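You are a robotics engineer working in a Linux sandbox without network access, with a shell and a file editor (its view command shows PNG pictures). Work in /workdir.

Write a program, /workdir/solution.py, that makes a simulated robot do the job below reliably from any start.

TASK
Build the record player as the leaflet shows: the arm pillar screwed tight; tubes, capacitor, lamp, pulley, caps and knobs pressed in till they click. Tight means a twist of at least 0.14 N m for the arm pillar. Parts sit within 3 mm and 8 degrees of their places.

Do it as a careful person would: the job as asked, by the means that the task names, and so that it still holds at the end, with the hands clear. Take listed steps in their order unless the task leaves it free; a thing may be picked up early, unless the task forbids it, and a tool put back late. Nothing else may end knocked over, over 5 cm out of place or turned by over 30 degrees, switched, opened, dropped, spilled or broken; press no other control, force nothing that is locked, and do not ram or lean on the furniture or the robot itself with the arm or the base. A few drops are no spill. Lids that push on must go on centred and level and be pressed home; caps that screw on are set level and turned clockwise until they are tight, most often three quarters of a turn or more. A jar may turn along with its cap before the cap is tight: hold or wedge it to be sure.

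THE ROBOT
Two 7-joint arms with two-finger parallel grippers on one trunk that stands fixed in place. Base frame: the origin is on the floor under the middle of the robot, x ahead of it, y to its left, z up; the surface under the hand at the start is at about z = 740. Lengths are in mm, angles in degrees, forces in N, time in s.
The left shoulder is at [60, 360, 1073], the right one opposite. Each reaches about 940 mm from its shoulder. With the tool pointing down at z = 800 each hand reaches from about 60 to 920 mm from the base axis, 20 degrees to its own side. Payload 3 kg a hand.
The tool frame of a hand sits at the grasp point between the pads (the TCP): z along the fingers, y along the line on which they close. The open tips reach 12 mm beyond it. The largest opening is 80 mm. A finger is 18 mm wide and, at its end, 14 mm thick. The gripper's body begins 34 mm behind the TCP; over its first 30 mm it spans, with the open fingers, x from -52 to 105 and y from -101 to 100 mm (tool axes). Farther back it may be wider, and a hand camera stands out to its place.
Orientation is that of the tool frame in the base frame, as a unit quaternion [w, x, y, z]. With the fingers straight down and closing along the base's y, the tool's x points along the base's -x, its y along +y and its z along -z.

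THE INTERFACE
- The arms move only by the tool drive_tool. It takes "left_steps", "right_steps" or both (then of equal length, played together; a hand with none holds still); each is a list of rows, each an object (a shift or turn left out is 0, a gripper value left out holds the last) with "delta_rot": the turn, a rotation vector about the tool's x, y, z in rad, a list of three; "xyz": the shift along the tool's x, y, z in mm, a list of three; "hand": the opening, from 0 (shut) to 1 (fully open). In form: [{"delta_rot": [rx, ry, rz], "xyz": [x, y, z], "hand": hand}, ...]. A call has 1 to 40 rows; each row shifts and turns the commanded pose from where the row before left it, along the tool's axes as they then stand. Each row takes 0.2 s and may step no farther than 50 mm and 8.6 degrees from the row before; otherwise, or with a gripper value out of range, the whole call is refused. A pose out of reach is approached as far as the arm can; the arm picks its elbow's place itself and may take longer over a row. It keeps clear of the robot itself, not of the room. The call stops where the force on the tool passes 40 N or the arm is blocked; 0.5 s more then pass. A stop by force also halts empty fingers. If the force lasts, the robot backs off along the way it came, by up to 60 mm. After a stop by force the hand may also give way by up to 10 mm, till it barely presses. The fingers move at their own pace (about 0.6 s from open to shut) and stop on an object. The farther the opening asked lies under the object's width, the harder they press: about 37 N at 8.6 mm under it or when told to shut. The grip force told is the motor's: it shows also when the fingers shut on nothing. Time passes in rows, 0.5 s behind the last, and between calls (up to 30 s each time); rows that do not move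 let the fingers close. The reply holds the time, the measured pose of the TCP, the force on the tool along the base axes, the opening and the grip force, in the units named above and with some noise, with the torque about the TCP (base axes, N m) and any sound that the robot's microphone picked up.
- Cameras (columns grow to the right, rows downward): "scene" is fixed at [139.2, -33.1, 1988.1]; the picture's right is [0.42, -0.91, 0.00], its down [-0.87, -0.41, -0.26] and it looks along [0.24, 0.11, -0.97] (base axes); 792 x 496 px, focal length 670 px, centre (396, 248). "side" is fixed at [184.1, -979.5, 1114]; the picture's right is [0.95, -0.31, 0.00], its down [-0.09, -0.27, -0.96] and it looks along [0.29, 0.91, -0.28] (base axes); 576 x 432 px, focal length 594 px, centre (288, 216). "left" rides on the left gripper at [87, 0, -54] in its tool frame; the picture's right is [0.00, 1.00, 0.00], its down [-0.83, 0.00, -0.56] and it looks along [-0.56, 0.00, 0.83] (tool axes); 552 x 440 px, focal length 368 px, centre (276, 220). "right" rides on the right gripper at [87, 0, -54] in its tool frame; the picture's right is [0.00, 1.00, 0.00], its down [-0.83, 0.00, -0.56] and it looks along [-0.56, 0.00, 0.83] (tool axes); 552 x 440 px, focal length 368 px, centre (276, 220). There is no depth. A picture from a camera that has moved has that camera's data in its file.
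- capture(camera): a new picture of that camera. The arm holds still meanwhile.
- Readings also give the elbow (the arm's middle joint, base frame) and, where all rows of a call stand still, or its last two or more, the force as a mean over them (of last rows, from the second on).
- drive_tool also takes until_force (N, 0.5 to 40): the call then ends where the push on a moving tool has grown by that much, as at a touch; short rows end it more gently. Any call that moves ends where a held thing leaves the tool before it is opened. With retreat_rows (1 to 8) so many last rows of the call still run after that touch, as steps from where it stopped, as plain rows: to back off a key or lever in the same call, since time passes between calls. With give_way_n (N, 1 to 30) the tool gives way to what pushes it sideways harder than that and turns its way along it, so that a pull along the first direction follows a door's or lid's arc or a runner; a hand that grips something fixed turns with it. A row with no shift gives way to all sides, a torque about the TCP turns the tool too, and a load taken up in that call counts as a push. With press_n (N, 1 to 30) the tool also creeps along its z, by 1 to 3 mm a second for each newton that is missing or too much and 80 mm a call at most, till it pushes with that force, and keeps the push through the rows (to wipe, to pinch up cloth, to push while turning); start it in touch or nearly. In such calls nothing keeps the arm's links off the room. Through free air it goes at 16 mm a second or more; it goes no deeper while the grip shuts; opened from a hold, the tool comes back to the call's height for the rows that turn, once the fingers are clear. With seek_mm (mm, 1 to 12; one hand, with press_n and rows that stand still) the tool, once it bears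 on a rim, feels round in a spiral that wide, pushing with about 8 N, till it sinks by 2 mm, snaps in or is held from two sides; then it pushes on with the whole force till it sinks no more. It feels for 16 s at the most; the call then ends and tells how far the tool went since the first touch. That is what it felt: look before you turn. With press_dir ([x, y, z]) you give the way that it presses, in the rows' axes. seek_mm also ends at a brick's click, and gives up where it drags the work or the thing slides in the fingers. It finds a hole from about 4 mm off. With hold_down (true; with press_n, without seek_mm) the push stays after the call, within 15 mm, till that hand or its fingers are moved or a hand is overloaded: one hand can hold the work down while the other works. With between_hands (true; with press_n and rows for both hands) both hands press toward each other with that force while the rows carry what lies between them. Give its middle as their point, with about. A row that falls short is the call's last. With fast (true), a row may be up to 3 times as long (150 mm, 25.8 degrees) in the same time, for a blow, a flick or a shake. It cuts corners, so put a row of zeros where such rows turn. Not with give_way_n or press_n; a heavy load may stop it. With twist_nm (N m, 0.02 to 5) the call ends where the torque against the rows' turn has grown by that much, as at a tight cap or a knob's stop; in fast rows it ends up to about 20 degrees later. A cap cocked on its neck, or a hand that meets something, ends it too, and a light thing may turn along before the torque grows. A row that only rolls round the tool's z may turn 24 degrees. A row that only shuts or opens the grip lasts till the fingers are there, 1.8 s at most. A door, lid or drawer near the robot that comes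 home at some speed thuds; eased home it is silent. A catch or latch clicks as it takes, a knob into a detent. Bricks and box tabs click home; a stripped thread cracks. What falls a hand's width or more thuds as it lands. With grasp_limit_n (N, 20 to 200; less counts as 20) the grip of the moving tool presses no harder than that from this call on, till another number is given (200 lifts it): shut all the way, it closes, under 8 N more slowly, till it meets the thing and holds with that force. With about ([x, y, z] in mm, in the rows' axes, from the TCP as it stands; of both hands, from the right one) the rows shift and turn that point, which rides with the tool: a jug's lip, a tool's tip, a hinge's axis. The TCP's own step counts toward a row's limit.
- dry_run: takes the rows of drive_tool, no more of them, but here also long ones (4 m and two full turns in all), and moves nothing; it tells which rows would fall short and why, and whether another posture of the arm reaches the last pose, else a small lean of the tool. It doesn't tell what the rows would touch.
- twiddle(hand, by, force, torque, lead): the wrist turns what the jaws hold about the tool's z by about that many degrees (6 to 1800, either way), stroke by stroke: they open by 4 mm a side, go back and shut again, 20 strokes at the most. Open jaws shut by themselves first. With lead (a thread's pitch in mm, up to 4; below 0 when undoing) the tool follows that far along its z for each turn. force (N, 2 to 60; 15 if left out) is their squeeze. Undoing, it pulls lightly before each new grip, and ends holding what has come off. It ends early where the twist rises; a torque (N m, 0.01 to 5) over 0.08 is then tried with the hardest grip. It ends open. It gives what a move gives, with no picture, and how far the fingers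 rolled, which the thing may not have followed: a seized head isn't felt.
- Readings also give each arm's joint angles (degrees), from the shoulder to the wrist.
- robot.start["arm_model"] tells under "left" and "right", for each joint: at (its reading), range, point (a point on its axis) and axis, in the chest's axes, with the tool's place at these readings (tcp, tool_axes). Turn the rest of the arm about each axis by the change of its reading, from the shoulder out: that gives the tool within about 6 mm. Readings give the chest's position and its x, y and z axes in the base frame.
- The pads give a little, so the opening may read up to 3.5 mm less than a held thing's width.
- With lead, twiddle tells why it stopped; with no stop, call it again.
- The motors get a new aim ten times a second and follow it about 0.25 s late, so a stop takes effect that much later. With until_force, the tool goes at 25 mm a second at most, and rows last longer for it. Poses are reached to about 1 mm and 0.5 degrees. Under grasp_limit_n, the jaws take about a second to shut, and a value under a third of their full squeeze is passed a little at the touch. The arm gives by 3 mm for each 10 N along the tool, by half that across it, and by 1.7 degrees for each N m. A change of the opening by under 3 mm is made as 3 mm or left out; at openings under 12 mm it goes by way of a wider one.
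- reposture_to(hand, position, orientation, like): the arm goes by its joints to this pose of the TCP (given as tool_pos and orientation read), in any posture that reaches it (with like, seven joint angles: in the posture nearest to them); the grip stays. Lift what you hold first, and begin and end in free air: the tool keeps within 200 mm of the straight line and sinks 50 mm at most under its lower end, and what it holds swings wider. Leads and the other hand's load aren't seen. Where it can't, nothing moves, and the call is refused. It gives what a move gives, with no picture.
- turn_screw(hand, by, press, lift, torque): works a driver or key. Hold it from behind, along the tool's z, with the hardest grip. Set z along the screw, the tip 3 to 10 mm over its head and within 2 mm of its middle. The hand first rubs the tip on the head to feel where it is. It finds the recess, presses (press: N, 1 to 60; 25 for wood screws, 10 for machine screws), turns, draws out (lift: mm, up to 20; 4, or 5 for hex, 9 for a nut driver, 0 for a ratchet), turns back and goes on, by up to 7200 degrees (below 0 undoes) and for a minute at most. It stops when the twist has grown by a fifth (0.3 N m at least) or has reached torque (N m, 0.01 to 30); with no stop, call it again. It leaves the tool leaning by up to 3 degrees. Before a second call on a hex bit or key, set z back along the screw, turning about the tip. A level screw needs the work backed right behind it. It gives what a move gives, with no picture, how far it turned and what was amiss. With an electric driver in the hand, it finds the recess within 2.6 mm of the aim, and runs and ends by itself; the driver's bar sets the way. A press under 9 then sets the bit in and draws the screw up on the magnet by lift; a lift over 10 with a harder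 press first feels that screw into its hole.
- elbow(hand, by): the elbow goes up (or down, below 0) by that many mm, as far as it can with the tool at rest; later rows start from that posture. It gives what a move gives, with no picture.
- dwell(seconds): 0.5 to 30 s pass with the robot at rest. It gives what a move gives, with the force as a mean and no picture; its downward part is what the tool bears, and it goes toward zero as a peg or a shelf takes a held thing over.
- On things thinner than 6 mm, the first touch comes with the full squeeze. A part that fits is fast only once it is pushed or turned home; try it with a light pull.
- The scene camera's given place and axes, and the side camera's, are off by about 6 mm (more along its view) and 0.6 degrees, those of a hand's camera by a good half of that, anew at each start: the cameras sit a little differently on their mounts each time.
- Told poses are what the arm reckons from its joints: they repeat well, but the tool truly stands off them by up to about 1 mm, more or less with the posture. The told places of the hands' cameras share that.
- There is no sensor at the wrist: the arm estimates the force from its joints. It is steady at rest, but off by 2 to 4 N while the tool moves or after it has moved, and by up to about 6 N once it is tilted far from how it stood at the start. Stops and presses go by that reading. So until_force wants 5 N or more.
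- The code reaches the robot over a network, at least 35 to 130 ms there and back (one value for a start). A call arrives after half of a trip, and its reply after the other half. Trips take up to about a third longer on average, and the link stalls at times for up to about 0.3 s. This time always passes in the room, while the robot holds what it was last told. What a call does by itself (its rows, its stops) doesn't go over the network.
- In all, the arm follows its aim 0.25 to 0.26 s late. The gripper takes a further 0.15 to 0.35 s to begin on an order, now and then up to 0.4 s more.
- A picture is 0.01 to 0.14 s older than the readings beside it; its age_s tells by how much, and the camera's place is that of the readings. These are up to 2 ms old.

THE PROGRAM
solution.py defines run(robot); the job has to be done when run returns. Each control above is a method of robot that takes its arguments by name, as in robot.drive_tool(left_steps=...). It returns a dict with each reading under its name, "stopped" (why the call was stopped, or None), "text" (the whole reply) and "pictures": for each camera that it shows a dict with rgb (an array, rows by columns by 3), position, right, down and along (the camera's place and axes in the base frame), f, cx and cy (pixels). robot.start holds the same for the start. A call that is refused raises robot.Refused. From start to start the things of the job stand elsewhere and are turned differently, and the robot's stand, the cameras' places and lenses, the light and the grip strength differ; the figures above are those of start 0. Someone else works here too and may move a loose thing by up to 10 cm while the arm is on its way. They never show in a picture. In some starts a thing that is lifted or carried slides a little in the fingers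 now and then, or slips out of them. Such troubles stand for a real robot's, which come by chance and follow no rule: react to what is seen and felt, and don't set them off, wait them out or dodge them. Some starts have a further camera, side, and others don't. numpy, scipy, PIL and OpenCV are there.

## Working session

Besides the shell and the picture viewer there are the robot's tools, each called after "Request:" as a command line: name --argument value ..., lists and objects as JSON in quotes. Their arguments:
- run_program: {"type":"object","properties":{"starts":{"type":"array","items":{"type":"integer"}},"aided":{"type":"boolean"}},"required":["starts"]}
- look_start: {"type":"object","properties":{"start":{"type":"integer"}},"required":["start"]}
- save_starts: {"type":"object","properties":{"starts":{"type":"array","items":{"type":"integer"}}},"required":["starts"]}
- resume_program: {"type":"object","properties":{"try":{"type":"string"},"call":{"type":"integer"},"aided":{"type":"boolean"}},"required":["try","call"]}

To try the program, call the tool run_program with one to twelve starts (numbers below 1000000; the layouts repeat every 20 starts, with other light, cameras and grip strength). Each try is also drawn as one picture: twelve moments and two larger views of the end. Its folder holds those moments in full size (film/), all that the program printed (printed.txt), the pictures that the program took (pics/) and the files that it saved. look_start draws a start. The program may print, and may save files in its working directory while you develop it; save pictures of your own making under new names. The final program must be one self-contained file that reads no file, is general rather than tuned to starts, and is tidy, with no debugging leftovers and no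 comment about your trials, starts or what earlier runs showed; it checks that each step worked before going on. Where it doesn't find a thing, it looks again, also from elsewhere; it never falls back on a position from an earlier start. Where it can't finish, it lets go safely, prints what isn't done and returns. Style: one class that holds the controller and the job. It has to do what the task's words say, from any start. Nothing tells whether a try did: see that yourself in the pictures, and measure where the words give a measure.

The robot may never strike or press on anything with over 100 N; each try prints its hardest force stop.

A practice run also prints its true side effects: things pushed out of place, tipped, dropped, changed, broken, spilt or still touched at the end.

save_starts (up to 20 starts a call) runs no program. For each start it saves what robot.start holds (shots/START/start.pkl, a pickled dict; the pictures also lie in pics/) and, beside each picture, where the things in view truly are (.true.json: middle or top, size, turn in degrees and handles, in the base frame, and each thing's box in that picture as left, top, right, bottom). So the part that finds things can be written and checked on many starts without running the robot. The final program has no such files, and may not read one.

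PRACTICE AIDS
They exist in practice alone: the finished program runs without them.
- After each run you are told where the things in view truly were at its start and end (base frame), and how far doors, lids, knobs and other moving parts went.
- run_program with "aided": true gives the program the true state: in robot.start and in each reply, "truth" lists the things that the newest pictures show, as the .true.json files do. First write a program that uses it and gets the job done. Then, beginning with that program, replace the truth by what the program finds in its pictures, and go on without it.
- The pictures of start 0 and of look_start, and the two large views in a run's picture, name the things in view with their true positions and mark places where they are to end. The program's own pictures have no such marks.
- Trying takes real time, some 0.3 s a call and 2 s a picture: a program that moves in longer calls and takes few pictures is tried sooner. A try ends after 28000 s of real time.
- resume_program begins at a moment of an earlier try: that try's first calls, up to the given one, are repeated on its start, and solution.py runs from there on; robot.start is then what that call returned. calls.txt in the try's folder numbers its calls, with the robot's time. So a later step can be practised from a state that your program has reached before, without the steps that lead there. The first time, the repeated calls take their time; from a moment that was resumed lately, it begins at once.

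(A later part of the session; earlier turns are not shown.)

```bash
cd /workdir; cat src/40_arms.py
```

```text
    # ------------------------------------------------------------------ the arms' geometry

    def read_arm(self, side, sign):
        model, chest = self.robot.start["arm_model"][side], np.array(self.robot.start["chest position"])
        axes = unit(np.array(model["axis"]))
        tool = Rotation.from_matrix(np.array(model["tool_axes"]).T).as_matrix()
        return Record(side=side, sign=sign, zero=np.radians(model["at"]), limits=np.radians(model["range"]),
                      points=chest + model["point"], axes=axes, tcp=chest + model["tcp"], tool=tool, load=None, refused=[])

    @staticmethod
    def forward(arm, q):
        """For rows of joint angles: the tool's places and axes, and the joints' points and axes."""
        R, shift = np.tile(np.eye(3), (len(q), 1, 1)), np.zeros((len(q), 3))
        points, axes = [], []
        for point, axis, angle in zip(arm.points, arm.axes, (q - arm.zero).T):
            points.append(R @ point + shift)
            axes.append(R @ axis)
            R = R @ spin(np.outer(angle, axis))
            shift = points[-1] - R @ point
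        return R @ arm.tcp + shift, R @ arm.tool, np.stack(points, 1), np.stack(axes, 1)

    def inverse(self, arm, p, R, q, rounds=30):
        """Joint angles that give the tool's poses, found from q on with its swivel kept, and whether they do."""
        swivel = q[:, 2].copy()
        for left in range(rounds, -1, -1):
            tool_p, tool_R, points, axes = self.forward(arm, q)
            error = np.c_[(p - tool_p) / 300, rotvec(R @ tool_R.swapaxes(1, 2))]
            if left:
                J = np.concatenate([np.cross(axes, tool_p[:, None] - points) / 300, axes], 2).swapaxes(1, 2)
                wish = np.zeros_like(q)
                wish[:, 2] = 0.4 * (swivel - q[:, 2]) * (left > 4)
                rest = error[..., None] - J @ wish[..., None]
                step = wish + (J.swapaxes(1, 2) @ np.linalg.solve(J @ J.swapaxes(1, 2) + 1e-3 * np.eye(6), rest))[..., 0]
                q = np.clip(q + step / np.maximum(1, np.abs(step).max(1, keepdims=True) / 0.4), *arm.limits.T)
        return q, np.linalg.norm(error, axis=1) < 0.003

    def postures(self, arm, p, R):
        """The easiest posture for each of the tool's poses, and what it costs (inf where there is none)."""
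        swivels = (0.0, -0.6, 0.6)
        p, R = np.tile(p, (len(swivels), 1)), np.tile(R, (len(swivels), 1, 1))
        q = np.tile(NEAT_POSTURE, (len(p), 1))
        wrist = p - 200 * R[:, :, 2] - arm.points[0]
        q[:, 0] = np.arctan2(wrist[:, 1], wrist[:, 0]) * arm.axes[0, 2]
        _, tool, _, axes = self.forward(arm, q)
        rest = tool.swapaxes(1, 2) @ R
        roll = np.arctan2(rest[:, 1, 0] - rest[:, 0, 1], rest[:, 0, 0] + rest[:, 1, 1])
        middle = arm.limits[6].mean()
        q[:, 6] = (roll * (axes[0, 6] @ tool[0, :, 2]) - middle + np.pi) % (2 * np.pi) - np.pi + middle
        q[:, 2] = np.repeat(swivels, len(p) // len(swivels))
        q, reached = self.inverse(arm, p, R, q)
        cost = np.where(reached, self.strain(arm, q), np.inf).reshape(len(swivels), -1)
        best, poses = cost.argmin(0), np.arange(cost.shape[1])
        return q.reshape(len(swivels), -1, 7)[best, poses], cost[best, poses]

    @staticmethod
    def strain(arm, q):
        """The cost of postures: joints near their limits, a straight wrist or elbow, a twisted arm."""
        spare = np.degrees(np.minimum(q - arm.limits[:, 0], arm.limits[:, 1] - q))
        spare[:, 3] = np.minimum(spare[:, 3], np.degrees(q[:, 3]) - 24)
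        spare[:, 5] = np.minimum(spare[:, 5], np.degrees(q[:, 5]) - 10)
        cost = 2 * np.exp(-spare / 8).sum(1) + 0.5 * q[:, 2] ** 2 + 0.15 * q[:, 4] ** 2 + 0.02 * (q[:, 6] - arm.limits[6].mean()) ** 2
        return np.where(spare.min(1) > 4, cost, np.inf)

    # ------------------------------------------------------------------ keeping clear

    def distance(self, points, things, most=60.0):
        """The distance of points from the nearest of the things (below 0 inside), up to a limit."""
        flat = points.reshape(-1, 3)
        nearest = np.full(len(flat), most)
        span_low, span_high = flat.min(0) - most, flat.max(0) + most
        for thing in things:
            low, high = self.bounds(thing.shape)
            middle, half = thing.p + thing.R @ (low + high) / 2, np.abs(thing.R) @ (high - low) / 2
            if (middle + half < span_low).any() or (middle - half > span_high).any():
                continue
            near = np.flatnonzero((np.abs(flat - middle) < half + most).all(1))
            x, y, z = ((flat[near] - thing.p) @ thing.R).T
            best = nearest[near]
            for s in thing.shape:
                gaps = [np.maximum(s.low[2] - z, z - s.high[2])]
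                if s.round:
                    gaps.append(np.hypot(x - s.at[0], y - s.at[1]) - max(s.r0, s.r1))
                else:
                    gaps += [np.maximum(s.low[0] - x, x - s.high[0]), np.maximum(s.low[1] - y, y - s.high[1])]
                outside = np.sqrt(sum(np.maximum(gap, 0) ** 2 for gap in gaps))
                best = np.minimum(best, np.where(outside > 0, outside, np.max(gaps, 0)))
            nearest[near] = best
        return nearest.reshape(points.shape[:-1])

    @staticmethod
    def skin(shape, step):
        """Points all over the surface of a shape."""
        points = []
        for s in shape:
            lines = [np.linspace(low, high, math.ceil((high - low) / step) + 1) for low, high in zip(s.low, s.high)]
            grid = np.stack(np.meshgrid(*lines), -1).reshape(-1, 3)
            grid = grid[((grid == s.low) | (grid == s.high)).any(1)]
            if s.round:
                out = grid[:, :2] - s.at
                grid[:, :2] = s.at + unit(out) * np.abs(out).max(1, keepdims=True)
            points.append(grid)
        return np.vstack(points)

    def arm_balls(self, arm, q):
        """The middles (posture, ball, xyz) and the radii of balls that enclose the arm, the hand's last."""
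        p, R, points, axes = self.forward(arm, q)
        backward = {4: points[:, 3] - points[:, 4], 6: -R[:, :, 2]}
        for joint, way in backward.items():
            axes[:, joint] *= np.sign((axes[:, joint] * way).sum(1, keepdims=True))
        middles = [points[:, joint] + along * axes[:, axis] for joint, axis, along, _ in ARM_BALLS]
        return np.stack(middles + [p - 60 * R[:, :, 2]], 1), np.array([ball[3] for ball in ARM_BALLS] + [125.0])

    def arm_gaps(self, arm, q, things, other_q=None):
        """How far the arm's links stay from everything, from the other arm and from where the robot won't go, in each posture."""
        other = self.other(arm)
        middles, radii = self.arm_balls(arm, q)
        links = np.minimum(self.distance(middles[:, :-1], things + self.surroundings, 160.0), middles[:, :-1, 2] - self.table)
        links[:, :3] = np.minimum(links[:, :3], self.distance(middles[:, :3], self.columns, 160.0))
        others, other_radii = self.arm_balls(other, (other.rest if other_q is None else other_q)[None])
        apart = np.linalg.norm(middles[:, :, None] - others[0], axis=3) - other_radii - 30
        across = np.linalg.norm((middles[:, :3] - other.points[0])[..., :2], axis=2) - SHOULDER_ROOM
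        shunned = [500 * (np.abs(q - posture)[:, :4].max(1, keepdims=True) - 0.1) for posture in arm.refused]
        return np.hstack([links - radii[:-1], apart.min(2) - radii, across] + shunned).min(1)

    def other(self, arm):
        return next(other for other in self.arms if other is not arm)

    def hand_gaps(self, arm, p, R, things, most):
        """How far the hand with its load stays from the table and from the things, in each of the tool's poses."""
        points = self.skin(HAND + mirrored(arm.width, fingertip() + STEM), 16.0)
        if arm.load:
            points = np.vstack([points, self.skin(arm.load.shape, 10.0) @ arm.load.R.T + arm.load.p])
        placed = p[:, None] + points @ R.swapaxes(1, 2)
        return np.minimum(placed[..., 2] - self.table, self.distance(placed, things, most)).min(1)

    def path_gaps(self, arm, q, other_q):
        """How far the whole arm stays from everything in each posture."""
        hand = self.hand_gaps(arm, *self.forward(arm, q)[:2], self.things() + self.surroundings + self.columns, 60.0)
        return np.minimum(hand, self.arm_gaps(arm, q, self.things(), other_q))

    # ------------------------------------------------------------------ moving

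    def absorb(self, reply):
        for arm in self.arms:
            w, x, y, z = reply[f"{arm.side}_orientation"]
            arm.p, arm.R = np.array(reply[f"{arm.side}_tool_pos"], float), Rotation.from_quat([x, y, z, w]).as_matrix()
            arm.q, arm.width = np.radians(reply[f"{arm.side}_joint angles"]), reply[f"{arm.side}_grip_width"]
            arm.force = np.array(reply[f"{arm.side}_contact_force"])
        self.heard += "".join(line for line in reply.get("text", "").splitlines() if line.startswith("heard"))
        return reply

    def command(self, control, **arguments):
        """Calls one of the robot's controls, and makes sure that the hands still hold what they held."""
        reply = self.absorb(getattr(self.robot, control)(**arguments))
        self.watch(control, arguments, reply)  #D
        for arm in self.arms:
            if arm.load and (arm.width < 0.55 * arm.load.width or "left the tool" in (reply["stopped"] or "")):
                name, arm.load = arm.load.name, None
                self.mishap = arm.p - 20 * UP
                raise RuntimeError(f"the {name} slipped out of the fingers")
        return reply

    def drive(self, arm, rows, **stops):
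        return self.command("drive_tool", **{f"{arm.side}_steps": rows}, **stops)

    def pause(self, arm, rows=1):
        return self.drive(arm, [{"xyz": [0, 0, 0]}] * rows)

    def follow(self, arm, places, ways, **stops):
        """Moves the tool through these poses, a row to each; gives the reply."""
        places, ways = np.vstack([arm.p, places]), np.concatenate([arm.R[None], ways])
        shifts = np.einsum("ni,nij->nj", np.diff(places, axis=0), ways[:-1])
        rotations = rotvec(ways[:-1].swapaxes(1, 2) @ ways[1:])
        rows = [{"xyz": shift.tolist(), "delta_rot": rotation.tolist()} for shift, rotation in zip(shifts, rotations)]
        for first in range(0, len(rows), 40):
            reply = self.drive(arm, rows[first:first + 40], **stops)
            if reply["stopped"]:
                break
        return reply

    def glide(self, arm, p, R=None, step=30.0, **stops):
        """Moves the tool along a straight line; gives the reply."""
        rotation = np.zeros(3) if R is None else rotvec(arm.R.T @ R)
        count = max(1, math.ceil(np.linalg.norm(p - arm.p) / step), math.ceil(np.degrees(np.linalg.norm(rotation)) / 6))
        shares = np.arange(1, count + 1)[:, None] / count
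        return self.follow(arm, arm.p + shares * (p - arm.p), arm.R @ spin(shares * rotation), **stops)

    def barred(self, arm, p, R, step, force):
        """Goes slowly toward a pose; tells whether something bars the way. One stop alone may be the joints' friction."""
        stops = []
        while self.glide(arm, p, R, step, until_force=force)["stopped"]:
            if stops and np.linalg.norm(arm.p - stops[-1]) < 1 or len(stops) > 2:
                return True
            self.log('   touch', arm.p - p, arm.force)  #D
            stops.append(arm.p)
        return False

    def lower(self, arm, p, R, force=8.0):
        """Goes down slowly, the last of the way gently; tells how far short of the place something stopped it."""
        for height, step in ((5.0, CAUTIOUS), (0.0, GENTLE)):
            if arm.p[2] > p[2] + height and self.barred(arm, p + height * UP, R, step, force):
                return arm.p[2] - p[2]
        return 0.0

    def approach(self, arm, p, R):
        """Goes slowly to a place where nothing should be."""
        if self.barred(arm, p, R, CAUTIOUS, 10):
            raise RuntimeError("the hand met something on its way")

    def rise(self, arm, height):
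        """Goes straight up, slowly at first."""
        start = arm.p
        for way, step in ((min(height, 24), 4), (height, 15)):
            if start[2] + way > arm.p[2] + 2 and self.glide(arm, start + way * UP, step=step)["stopped"] and arm.p[2] < start[2] + way / 2:
                raise RuntimeError("the hand is held back on its way up")

    def aim(self, arm, p, R):
        """Brings the tool to a pose as exactly as it goes."""
        for _ in range(4):
            if np.linalg.norm(p - arm.p) < 0.25 and np.degrees(np.linalg.norm(rotvec(arm.R.T @ R))) < 0.25:
                break
            self.approach(arm, p, R)
            self.pause(arm, 2)

    def set_opening(self, arm, opening, **limits):
        self.drive(arm, [{"hand": float(np.clip(opening / 80, 0, 1))}], **limits)

    def raised(self, arm, q, height):
        """The posture in which the tool stands higher up, drawn in as far as it has to be."""
        p, R = self.forward(arm, q[None])[:2]
        inward = unit((arm.points[0] - p[0]) * [1, 1, 0])
        targets = np.r_[p[0, :2], max(p[0, 2], height)] + np.outer([0, 40, 90], inward)
        found, reached = self.inverse(arm, targets, np.tile(R, (3, 1, 1)), np.tile(q, (3, 1)))
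        return found[reached][0] if reached.any() else q

    def travel(self, arm, goal):
        """Brings the arm into a posture by the first route that keeps well clear of everything."""
        other = self.other(arm)
        if goal is not arm.rest and np.abs(other.q - other.rest).max() > 0.1:
            self.travel(other, other.rest)
        best, most = None, -np.inf
        for route in self.routes(arm, arm.q, goal):
            path = np.vstack([np.linspace(a, b, 2 + int(np.abs(b - a).max() / 0.05)) for a, b in zip(route, route[1:])])
            gaps, p = self.path_gaps(arm, path, other.q), self.forward(arm, path)[0]
            near_ends = np.min([gaps[end] - 3 + 0.1 * np.linalg.norm(p - p[end], axis=1) for end in (0, -1)], 0)
            margin = (gaps - np.minimum(near_ends, 45.0)).min()
            if margin > most and (gaps > np.minimum(near_ends, 12.0)).all():
                best, most = route, margin
            if most > 0:
                break
        if best is None:
            raise RuntimeError("there is no clear way for the arm")
        for a, b in zip(best, best[1:]):
            for q in np.linspace(a, b, 2 + int(np.abs(b - a).max() / 1.2))[1:]:
                self.reposture(arm, q)

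    def routes(self, arm, start, goal):
        """Lists of postures to go through, the lowest and most direct first."""
        yield [start, goal]
        for height in self.table + np.array([180.0, 250.0, 340.0]):
            up, over = self.raised(arm, start, height), self.raised(arm, goal, height)
            yield from ([start, up, goal], [start, over, goal], [start, up, over, goal])
        for roll in (up[6], over[6]):
            yield [start, up, np.r_[arm.rest[:6], roll], over, goal]
        for share, detour in zip(np.tile([0.2, 0.5, 0.8], 15), np.random.default_rng(0).normal(0, 0.35, (45, 7))):
            via = start + share * (goal - start) + detour
            if np.isfinite(self.strain(arm, via[None])[0]):
                yield [start, via, goal]

    def reposture(self, arm, q, halvings=2):
        """Goes to a posture by the joints; in shorter moves if the robot sees no way to do it in one."""
        if np.abs(q - arm.q).max() < 0.01:
            return
        p, R = self.forward(arm, q[None])[:2]
        x, y, z, w = Rotation.from_matrix(R[0]).as_quat().tolist()
        try:
            reply = self.command("reposture_to", hand=arm.side, position=p[0].tolist(), orientation=[w, x, y, z],
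                                 like=np.degrees(q).tolist())
        except self.robot.Refused:
            self.log('   refused', arm.side, np.degrees(arm.q), np.degrees(q), halvings)  #D
            if not halvings:
                arm.refused.append(q)
                raise
            self.reposture(arm, (arm.q + q) / 2, halvings - 1)
            return self.reposture(arm, q, halvings - 1)
        if reply["stopped"]:
            raise RuntimeError(f"the arm was stopped on its way: {reply['stopped']}")

    def low_way(self, arm, goal, bow):
        """The postures, a row apart, in which the load goes along a line or bow to a goal, just clear of everything; or None."""
        centre, (p, R) = self.middle(arm.load), self.forward(arm, np.linspace(arm.q, goal, 21))[:2]
        start, end = (p + R @ centre)[[0, -1]]
        turning = 20 * np.degrees(np.linalg.norm(rotvec(R[1:] @ R[:-1].swapaxes(1, 2)), axis=1)).max()
        share = np.linspace(0, 1, 3 + int(max(turning / 5, math.hypot(*(end - start)[:2], 3 * bow) / CARRYING)))[:, None]
        q, ends = arm.q + share * (goal - arm.q), p[[0, -1], 2]
        R = self.forward(arm, q)[1]
        p = start + share * (end - start) + bow * np.sin(np.pi * share) * unit(np.cross(UP, end - start)) - R @ centre
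        p[:, 2], rows = self.table, np.arange(len(p))
        p[[0, -1], 2], tight = ends, rows
        while len(tight) and p[:, 2].max() < self.table + 400:
            lack = LEEWAY - self.hand_gaps(arm, p[tight], R[tight], self.things(), LEEWAY)
            p[tight, 2] += lack + 3 * (lack > 0)
            tight = tight[lack > 0]
        for _ in range(5):
            heights = (p[:, 2] - CARRYING * np.maximum(np.abs(rows - rows[:, None]) - 1, 0)).max(1)
            q, reached = self.inverse(arm, np.c_[p[:, :2], heights], R, q)
            if not (reached.all() and np.isfinite(self.strain(arm, q)).all() and np.abs(np.diff(q, axis=0)).max() < 0.3):
                return None
            gaps = self.path_gaps(arm, q, self.other(arm).q)
            if gaps.min() > 1:
                return q
            p[gaps < 8, 2] = (heights + 16 - gaps)[gaps < 8]
        return None

    def hazard(self, arm, q):
        """How much the load would risk on a way if it fell: by its height, and by the nearness of the table's edge."""
        p, R = self.forward(arm, q)[:2]
        middles = p + R @ self.middle(arm.load)
        room = self.distance(middles * [1, 1, 0] + self.table * UP, self.surroundings + list(filter(None, [self.leaflet])), 200.0)
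        return ((middles[:, 2] - self.table) / np.maximum(room, 10)).sum()

    def carry(self, arm, p, R, like):
        """Takes the load to just above a pose of the tool, low and at an easy pace, so that it wouldn't fall far if it slipped."""
        goal = self.inverse(arm, p[None], R[None], like[None])[0][0]
        ways = [q for q in (self.low_way(arm, goal, bow) for bow in (0, 60, -60, 130, -130, 220, -220)) if q is not None]
        if not ways:
            self.log('   high carry')  #D
            self.rise(arm, max(HOVER, self.table + 150 - arm.p[2]) if arm.p[2] < self.table + 250 else 0)
            return self.travel(arm, like)
        way = min(ways, key=lambda q: self.hazard(arm, q))
        self.log('   way', len(ways), len(way), self.hazard(arm, way), self.forward(arm, way)[0][::4, 2] - self.table)  #D
        self.rise(arm, self.forward(arm, way[:1])[0][0, 2] - arm.p[2])
        for leg in np.array_split(way[1:], math.ceil(len(way) / 12)):
            places, axes = self.forward(arm, leg)[:2]
            if self.follow(arm, places, axes)["stopped"]:
                raise RuntimeError(f"the arm was stopped while it carried the {arm.load.name}")
            self.log('   carry', len(leg), np.degrees(arm.q - leg[-1]), np.linalg.norm(arm.p - places[-1]))  #D
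            self.swivel(arm, leg[-1])

    def swivel(self, arm, q):
        """Brings back an elbow that has strayed from a posture, with the tool all but at rest."""
        count = int(np.abs(q - arm.q).max() / 0.25)
        if count:
            p, R = self.forward(arm, np.tile(q, (count + 1, 1)))[:2]
            for between in self.inverse(arm, p, R, np.linspace(arm.q, q, count + 2)[1:])[0]:
                self.reposture(arm, between)

    def park(self):
        for arm in sorted(self.arms, key=lambda arm: -arm.sign * arm.p[1]):
            self.travel(arm, arm.rest)
```

```bash
cd /workdir; cat src/45_look.py; cat dev/state.py; cat dev/noway.py; cat dev/hooks.py
```

```text
    # ------------------------------------------------------------------ looking

    def read_camera(self, arm):
        """Where the hand's camera is said to sit in the tool's frame."""
        picture = self.robot.start["pictures"][arm.side]
        axes = Rotation.from_matrix(np.array([picture["right"], picture["down"], picture["along"]]).T).as_matrix()
        return Record(p=(picture["position"] - arm.p) @ arm.R, R=arm.R.T @ axes)

    def look(self, arm):
        """Takes a picture with the arm's camera, once the arm has come to rest."""
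        self.pause(arm, 2)
        reply = self.robot.capture(camera=arm.side)
        self.keep(arm, reply)  #D
        return self.view_of(arm, reply["pictures"][arm.side])

    def view_of(self, arm, picture):
        rgb = picture["rgb"].astype(np.float32)
        view = Record(arm=arm, rgb=rgb, smooth=cv2.GaussianBlur(picture["rgb"], (0, 0), 1.5),
                      f=picture["f"], centre=np.array([picture["cx"], picture["cy"]]) - 0.5,
                      fingers=Record(shape=mirrored(arm.width, FINGER_SEEN), p=arm.p, R=arm.R))
        self.mount(view)
        return view

    @staticmethod
    def mount(view):
        """Puts a view's camera on the hand, as well as its place there is known."""
        tool, camera = view.fingers, view.arm.camera
        view.p, view.R = tool.p + tool.R @ camera.p, tool.R @ camera.R

    def look_from(self, arm, q):
        self.travel(arm, q)
        return self.look(arm)

    def survey(self, shift=0):
        """Pictures of the whole table from high above; with a shift, from other places."""
        views = []
        for arm in self.arms:
            for x, y, tilt, yaw in ((420, 470, 32, 0), (570, 470, 12, 0), (540, 150, 12, -15), (420, 150, 32, -15)):
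                R = turn("z", (yaw + shift / 3) * arm.sign) @ turn("y", tilt) @ TOOL_DOWN
                p = np.array([x, (y - shift) * arm.sign, self.table + 410]) - R @ arm.camera.p
                views.append(self.look_from(arm, self.postures(arm, p[None], R[None])[0][0]))
        return views

    def look_at(self, target, distance, yaw=None, slant=0.0, arms=None):
        """Pictures of a point (one, or none if it can't be had) from the nearest clear pose to the wished one.

        yaw is the heading of the camera's view, slant how far it looks ahead instead of straight down.
        """
        grid = np.stack(np.meshgrid(np.arange(-180, 180, 20.0), [-10, 0, 12, 24, 34, 46], [1, 1.3]), -1).reshape(-1, 3)
        R = turn("z", grid[:, :1]) @ turn("y", 34 - grid[:, 1:2]) @ TOOL_DOWN
        wish = np.abs(grid[:, 1] - slant) / 20 + 3 * (grid[:, 2] - 1)
        if yaw is not None:
            wish += np.abs((grid[:, 0] - yaw + 180) % 360 - 180) / 25
        found = []
        for arm in arms or self.arms:
            eyes = target - distance * grid[:, 2:] * (R @ arm.camera.R[:, 2])
            q, cost = self.postures(arm, eyes - R @ arm.camera.p, R)
            cost += wish + np.linalg.norm(eyes - arm.p, axis=1) / 500
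            found += [(cost[k], arm, q[k], eyes[k]) for k in np.flatnonzero(np.isfinite(cost))]
        for _, arm, q, eye in sorted(found, key=lambda item: item[0]):
            sight = np.linspace(eye, target, 40)[:-5]
            if self.distance(sight, self.things()).min() > 5 and self.path_gaps(arm, q[None], self.other(arm).rest)[0] > 30:
                with suppress(self.robot.Refused):
                    return [self.look_from(arm, q)]
        return []

    def look_twice(self, target, distance, slant, yaw=None):
        """Pictures of a point from two sides."""
        views = self.look_at(target, distance, yaw, slant)
        for first in list(views):
            yaw = math.degrees(math.atan2(first.R[1, 2], first.R[0, 2]))
            views += self.look_at(target, distance, yaw - math.copysign(90, yaw), slant, [first.arm])
        return views

    def scan(self, yaw=0.0, slant=0.0):
        """Pictures of the chassis and of the table all round it, near enough to tell the parts apart."""
        spots = [(170, 490), (0, 490), (-170, 490), (-170, 260), (0, 260), (170, 260), (170, 80), (-190, 80)]
        spots = [(x, y, -DECK_HEIGHT) for x, y in spots]
        if self.loose or self.built:
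            spots += [(0, 80, DECK_HEIGHT), (340, 300, -DECK_HEIGHT), (340, 520, -DECK_HEIGHT)]
        return [view for arm in self.arms for spot in np.multiply(spots, [1, arm.sign, 1])
                for view in self.look_at(self.deck.p + self.deck.R @ spot, 280, yaw * arm.sign, slant, [arm])]

    def calibrate(self):
        """Finds how both cameras truly sit, and with that the chassis, from views of it all round."""
        places = []
        for arm in self.arms:
            target = self.deck.p + self.deck.R @ [20, 20 * arm.sign, 0]
            sides = ((0, 0, 270), (80, 34, 250), (-80, 34, 250), (-130 * arm.sign, 0, 230), (0, 34, 220))
            views = [view for yaw, slant, distance in sides for view in self.look_at(target, distance, yaw, slant, [arm])]
            places += self.adjust_camera(arm, views)
        self.deck.p = np.mean([deck.p for deck in places], 0)
        self.deck.R = Rotation.from_matrix([self.heading(deck) for deck in places]).mean().as_matrix()
        self.table = self.deck.p[2] - DECK_HEIGHT
        self.surroundings = [Record(shape=SURROUNDINGS, p=self.deck.p, R=self.deck.R)]

    def adjust_camera(self, arm, views):
        """Sets the camera so that the chassis is level and alike in all views and the pads are in their place."""
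        sights = []
        for view in views:
            deck = copy(self.deck)
            self.fit([view], deck, [], (4, 4, 4, 1, 1, 1), (16, 12, 8, 6))
            if self.fit([view], deck, [], (4, 4, 4, 1, 1, 1), (4, 3, 2, 1.5)) > 0.6:
                sights.append((view, (deck.p - view.p) @ view.R, view.R.T @ deck.R))
        if len(sights) < 3:
            raise RuntimeError("the chassis doesn't show well enough to set the camera by")
        told = arm.camera

        def misfit(x, pads):
            arm.camera = camera = Record(p=told.p + x[:3], R=told.R @ spin(np.radians(x[3:6])))
            errors = [x[:3] / 3, x[3:6] / 0.5]
            if pads:
                errors += [(camera.p + camera.R @ pads.p) / 0.15, [np.degrees(rotvec(camera.R @ pads.R)[2]) / 0.07]]
            for view, p, R in sights:
                self.mount(view)
                errors += [(view.p + view.R @ p - self.deck.p - x[6:9]) / 0.5,
                           (np.degrees(rotvec(view.R @ R @ self.deck.R.T)) - x[9] * UP) / 0.1]
            return np.concatenate(errors)

        pads = None
        for _ in range(2):
            misfit(least_squares(misfit, np.zeros(10), loss="soft_l1", args=[pads]).x, pads)
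            pads = pads or self.find_pads([view for view, _, _ in sights])
        return [Record(p=view.p + view.R @ p, R=view.R @ R) for view, p, R in sights]

    def find_pads(self, views):
        """The tool's pose in the camera's frame, by the outer edges of the pads, which all the views share."""
        view, tool = copy(views[0]), views[0].fingers
        view.rgb = np.mean([view.rgb for view in views], 0)
        view.smooth = cv2.GaussianBlur(view.rgb, (0, 0), 1.5)
        low, high = self.bounds(tool.shape[:2])
        pads = Record(shape=[box(*zip(low, high), BLACK)], p=tool.p, R=tool.R)
        gap = box(*zip(low + [-1, 8, -1], high + [1, -8, 1]), GREY)
        for reach in (14, 12, 9, 6, 4, 3, 2, 1.5):
            view.fingers = Record(shape=[gap] + tool.shape[4:], p=pads.p, R=pads.R)
            self.fit([view], pads, [], (1, 1, 1, 0, 0, 0.3), (reach,), tool.R)
        return Record(p=(pads.p - view.p) @ view.R, R=view.R.T @ pads.R)
from vis import *
def state(r,n):
    b=builder(r); w=load(b,r,[n],True)[0]; b.log=lambda *a:print(*a)
    k=w.d['built']; T=b.loose; b.loose,b.built=T[:len(T)-k],T[len(T)-k:]
    b.surroundings=[Record(shape=SURROUNDINGS,p=b.deck.p,R=b.deck.R)]
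    for t in b.built: t.step=None
    for a in b.arms:
        if a is not w.arm: a.q=a.rest
    return b,w
if __name__=='__main__':
    b,w=state('runs/026_start200',52); arm=w.arm
    print(np.degrees(arm.limits).T, np.degrees(arm.q))
    part=[p for p in b.loose if p.name=='idler wheel'][0]; pl=b.plan_move(part,STEPS[2])
    print([np.degrees(h) for h in pl.hovers], pl.p)
    p,R=part.p+pl.ways[0]@pl.p, pl.ways[0]@pl.R
    arm.q=b.inverse(arm,p[None],R[None],arm.q[None])[0][0]; arm.p,arm.R=p,R; arm.width=40
    arm.load=Record(name=part.name,shape=part.shape,p=(part.p-p)@R,R=pl.R.T,width=40); b.forget(part)
    seat=b.seat(STEPS[2]); seat.R=pl.ways[-1]; p,R=b.carrying(arm,seat,STEPS[2].lead+14)
    goal=b.inverse(arm,p[None],R[None],pl.hovers[-1][None])[0][0]
    print(np.degrees(arm.q),np.degrees(goal))
    import types
    old=b.strain
    def strain(a,q):
        s=old(a,q); print('  strain inf',np.flatnonzero(~np.isfinite(s)),len(s),'maxdiff',np.abs(np.diff(q,axis=0)).max(), np.degrees(q[~np.isfinite(s)][:1])); return s
    b.strain=strain
    for bow in (0,60,-60,130,-130,220,-220): print(bow,b.low_way(arm,goal,bow) is not None)
from carrytest import *
s,name=sys.argv[1].split(':'); b=world(s); st=upto(b,name); pl=b.choose(st); b.forget(pl.ends[0])
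arm,part=pl.arm,pl.ends[0]; print(say(pl),part.p,pl.ends[-1].p,b.deck.p,np.degrees(pl.hovers).round())
R=pl.ways[0]@pl.R; p=part.p+pl.ways[0]@pl.p
arm.q=b.inverse(arm,p[None],R[None],pl.hovers[0][None])[0][0]; arm.p,arm.R,arm.width=p,R,pl.width
arm.load=Record(name=part.name,shape=part.shape,p=-pl.p@pl.R,R=pl.R.T)
g=copy(pl.ends[-1]); g.R=pl.ways[-1]
p,R=b.carrying(arm,g,g.step.lead+14 if g.step else 0); goal=b.inverse(arm,p[None],R[None],pl.hovers[-1][None])[0][0]
inv=b.inverse
def spy(arm,p,R,q,rounds=30):
    q2,ok=inv(arm,p,R,q,rounds); print('reached %.2f strain %.2f jump %.2f'%(ok.mean(),np.isfinite(b.strain(arm,q2)).mean(),np.abs(np.diff(q2,axis=0)).max()),'gap',b.path_gaps(arm,q2,b.other(arm).q).min().round(),'z',(p[::6,2]-740).round()); return q2,ok
b.inverse=spy
for bow in (0,60,-60,130,-130,220,-220): b.low_way(arm,goal,bow)

    def keep(self, arm, reply, tag=''):
        import pickle, inspect
        self.n_shots = getattr(self, 'n_shots', 0) + 1
        names = [f.function for f in inspect.stack()[2:6]]
        tag = tag or '_'.join([n for n in names if n not in ('look_from', 'look', 'look_at', '<listcomp>')][:2])
        pack = lambda t: t and dict(name=t.name, p=t.p.copy(), R=t.R.copy())
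        d = dict(reply['pictures'][arm.side], cam=arm.side, width=arm.width, camera=dict(vars(arm.camera)), tool=(arm.p, arm.R), q=arm.q, table=self.table,
                 load=pack(arm.load), things=[pack(t) for t in self.things()], built=len(self.built), tag=tag, truth=reply.get('truth'))
        pickle.dump(d, open(f'shot_{self.n_shots:03d}_{tag}.pkl', 'wb'))
        if 'recover' in tag and self.missing() and reply.get('truth') and getattr(self, 'told', None) is not self.mishap:
            for t in reply['truth']:
                if any(n in t['name'] and t['name'] != 'platter bearing' or n == t['name'].split()[-1] for n in self.missing()):
                    self.told = self.mishap; self.log('   truth', t['name'], np.array(t['centre']) - self.deck.p, 'tilt', t.get('tilt'), 'yaw', t['yaw'])
        if self.n_shots == 1:
            pickle.dump({k: v for k, v in self.robot.start.items()}, open('start.pkl', 'wb'))

    def log(self, *a):
        import time
        np.set_printoptions(precision=1, suppress=True, linewidth=200)
        with open('log.txt', 'a') as f:
            print(f'[{getattr(self, "n_shots", 0)} {getattr(self, "n_shots", 0) + getattr(self, "n_calls", 0)} {getattr(self, "clock", 0):.0f}s/{time.time() - T0:.0f}w{time.process_time():.0f}c]', *[round(float(x), 2) if isinstance(x, (float, np.floating)) else x for x in a], file=f)

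    def note(self, arm, tag, reply):
        lines = [l for l in reply['text'].splitlines() if not l.startswith(('left_', 'right_', 'time', 'chest', 'stops so')) and 'stopped in row' not in l and 'changed by' not in l and 'joints allow' not in l]
        at = (self.carried(arm).p if arm.load else arm.p) - self.focus.p
        self.log('   ', tag, at, 'F', arm.force, 'w', arm.width, *lines)

    def watch(self, control, arguments, reply):
        self.n_calls = getattr(self, 'n_calls', 0) + 1
        self.clock, self.last = reply['time'], reply
        if __import__('time').time() - T0 > CAP:
            self.log('CAP'); raise SystemExit('time cap')
        heard = [l for l in reply['text'].splitlines() if l.startswith('heard')]
        if heard and 'snap' not in heard[0] or reply['stopped'] and 'until_force' not in arguments and control != 'twiddle':
            self.log('   !', control, reply['stopped'], *heard, [k for k in arguments if 'steps' not in k])

    def final_look(self):
        if self.deck:
            for yaw in (0, 90, -90):
                self.look_at(self.deck.p + [0, 0, 20], 300, yaw, 34)


T0, CAP, Trouble = __import__('time').time(), 5400, RuntimeError
```

```bash
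cd /workdir; grep -n -i "pillar\|TROUBLE\|DROP" runs/027_start229/log.txt | tail -40 | cut -c1-260; echo ------; grep -n -i "pillar" runs/027_start224/log.txt | tail -50 | cut -c1-260
```

```text
18:[34 125 157s/336w78c] found arm pillar [ 884.  -514.2  753.2] [-0.7  0.7  0. ] 0.53 [ 187.7 -443.1  -48.7] False 
65:[46 264 397s/575w101c] DROP idler wheel [-47.9  70.7  82.4]
66:[46 266 400s/576w101c] TROUBLE idler wheel dropped the idler wheel 
123:[70 465 719s/957w159c] DROP spindle cap [-25.  125.3  65.7]
124:[70 467 722s/959w159c] TROUBLE spindle cap dropped the spindle cap 
150:[80 547 840s/1089w175c] DROP capacitor [  54.7 -202.2   23.4]
151:[80 549 843s/1090w175c] TROUBLE capacitor dropped the capacitor 
189:[92 674 1054s/1326w212c] DROP tube [  7.6 360.8 -25.7]
190:[92 676 1056s/1327w212c] TROUBLE tube dropped the tube 
218:[102 770 1204s/1500w236c] DROP tube [-67.6 205.6  37.5]
219:[102 772 1207s/1502w236c] TROUBLE tube dropped the tube 
232:[108 811 1286s/1653w277c] TROUBLE tube the fingers met something beside the tube 
299:[134 1054 1670s/2059w347c] DROP transformer [  63.7 -243.2   -2.3]
300:[134 1056 1673s/2060w347c] TROUBLE transformer dropped the transformer 
351:[152 1214 1970s/2891w667c] DROP speed knob [ -76.2 -201.2   25.5]
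352:[152 1216 1972s/2893w667c] TROUBLE speed knob dropped the speed knob 
403:[168 1371 2196s/3145w691c] PLAN arm pillar right 3.42 pitch 70.0 [ 2.5  0.  27.5] 26.8 [8. 8.] seat
404:[169 1375 2205s/3150w691c] recheck arm pillar 0.57 0.63 [1.4 1.6 0.1] 2.56 1
405:[170 1378 2211s/3155w691c] recheck arm pillar 0.54 0.6 [0.2 0.3 0.1] -0.12 1
411:[170 1397 2237s/3173w692c] DROP arm pillar [  92.  -196.3   38.2]
412:[170 1399 2239s/3175w692c] TROUBLE arm pillar dropped the arm pillar 
413:[171 1405 2248s/3180w692c]    truth arm pillar [ 258.3 -475.7  -47.9] tilt 90 yaw 130.0
415:[174 1417 2262s/3209w702c] found arm pillar [ 954.2 -505.7  753.2] [-0.7 -0.7  0. ] 0.73 [ 257.4 -475.6  -48.7] False 
418:[175 1439 2332s/4987w2048c]    truth arm pillar [ 254.3 -419.7  -48.9] tilt 90 yaw 112.0
420:[178 1448 2344s/5012w2066c] found arm pillar [ 957.6 -460.   753.2] [-0.9 -0.4  0. ] 0.58 [ 254.8 -420.3  -48.7] False 
422:[178 1448 2344s/5016w2069c] PLAN arm pillar right 6.8 pitch 55.0 [ 7.   0.  27.5] 26.8 [8. 8.] seat
423:[179 1453 2371s/5027w2070c] recheck arm pillar 0.67 0.74 [-1.1  0.7 -0.2] 1.55 1
424:[180 1456 2377s/5030w2070c] recheck arm pillar 0.6 0.69 [-32.4 -13.2  -0.2] -179.69 1
425:[180 1458 2381s/6358w3305c] TROUBLE arm pillar there is no way to take the arm pillar 
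------
14:[34 125 158s/296w62c] found arm pillar [601.8 268.  772.2] [0.9 0.4 0. ] 0.59 [  3.9 232.2 -29.7] False 
148:[88 550 922s/1470w356c] refuted arm pillar [601.8 268.  772.2] 0.21 0.32
149:[88 550 922s/1574w426c] stock 2 missing ['platter', 'spindle cap', 'arm pillar']
151:[90 557 960s/1686w488c] found arm pillar [703.  328.6 806.3] [-1.   0.1  0.1] 0.32 [ 48.4 282.1   6.4] False propped
153:[92 563 997s/1713w496c] stock 2 missing ['spindle cap', 'arm pillar']
154:[94 572 1017s/1734w504c] found arm pillar [922.  212.9 753.2] [ 1. -0.  0.] 0.53 [327.3 162.2 -48.7] False 
449:[200 1523 2743s/4469w1309c] TROUBLE arm pillar there is no way to take the arm pillar 
450:[201 1529 2782s/4487w1310c]    truth arm pillar [   7.3 -352.6  -48.9] tilt 90 yaw -46.0
452:[204 1544 2801s/4534w1331c] found arm pillar [976.  189.7 753.2] [0.5 0.9 0. ] 0.34 [366.3 167.6 -48.7] False 
454:[206 1550 2827s/4568w1346c] found arm pillar [1023.5  222.2  753.2] [-0. -1.  0.] 0.44 [398.8 143.6 -48.7] False 
456:[206 1550 2827s/4654w1407c] TROUBLE arm pillar there is no way to take the arm pillar 
457:[207 1553 2860s/4668w1408c]    truth arm pillar [   7.3 -352.6  -48.9] tilt 90 yaw -46.0
459:[208 1556 2863s/4679w1416c] found arm pillar [ 650.3 -278.7  753.2] [-0.7 -0.7  0. ] 0.65 [   6.5 -349.6  -48.7] False 
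461:[208 1556 2863s/4681w1418c] PLAN arm pillar right 6.99 pitch 75.0 [ 8.5  0.  30. ] 26.8 [4.5 8. ] seat
462:[209 1562 2882s/4691w1419c] recheck arm pillar 0.48 0.62 [ 1.8 -4.  -0.1] -2.17 3
463:[210 1565 2889s/4695w1420c] recheck arm pillar 0.5 0.58 [-0.1 -1.   0.5] -1.71 1
469:[210 1583 2914s/4711w1420c] DROP arm pillar [   5.  -171.7   50.1]
470:[210 1585 2916s/4713w1420c] TROUBLE arm pillar dropped the arm pillar 
471:[211 1591 2924s/4717w1420c]    truth arm pillar [ 172.3 -356.6  -47.9] tilt 90 yaw -11.0
475:[214 1602 2937s/4767w1453c] found arm pillar [ 796.  -278.2  753.2] [-0.1 -1.   0. ] 0.51 [ 168.9 -356.6  -48.7] False 
477:[214 1602 2937s/4769w1455c] PLAN arm pillar right 3.04 pitch -45.0 [-5.   0.  27.5] 26.8 [8. 8.] seat
478:[215 1606 2971s/4785w1457c] recheck arm pillar 0.62 0.75 [ 5.7 -1.4  0. ] -5.25 2
479:[215 1606 2971s/4789w1459c] PLAN arm pillar right 3.07 pitch -45.0 [-5.   0.  27.5] 26.8 [8. 8.] seat
480:[216 1610 2977s/4792w1459c] recheck arm pillar 0.61 0.73 [-0.3  0.   0. ] 0.5 1
481:[217 1613 2984s/4796w1459c] recheck arm pillar 0.6 0.72 [-0.7  0.2 -0. ] 0.79 1
498:[222 1683 3163s/4996w1462c] inspect arm pillar 0.44 0.61 h 1.34 aside 0.77 askew 1.06 6
```

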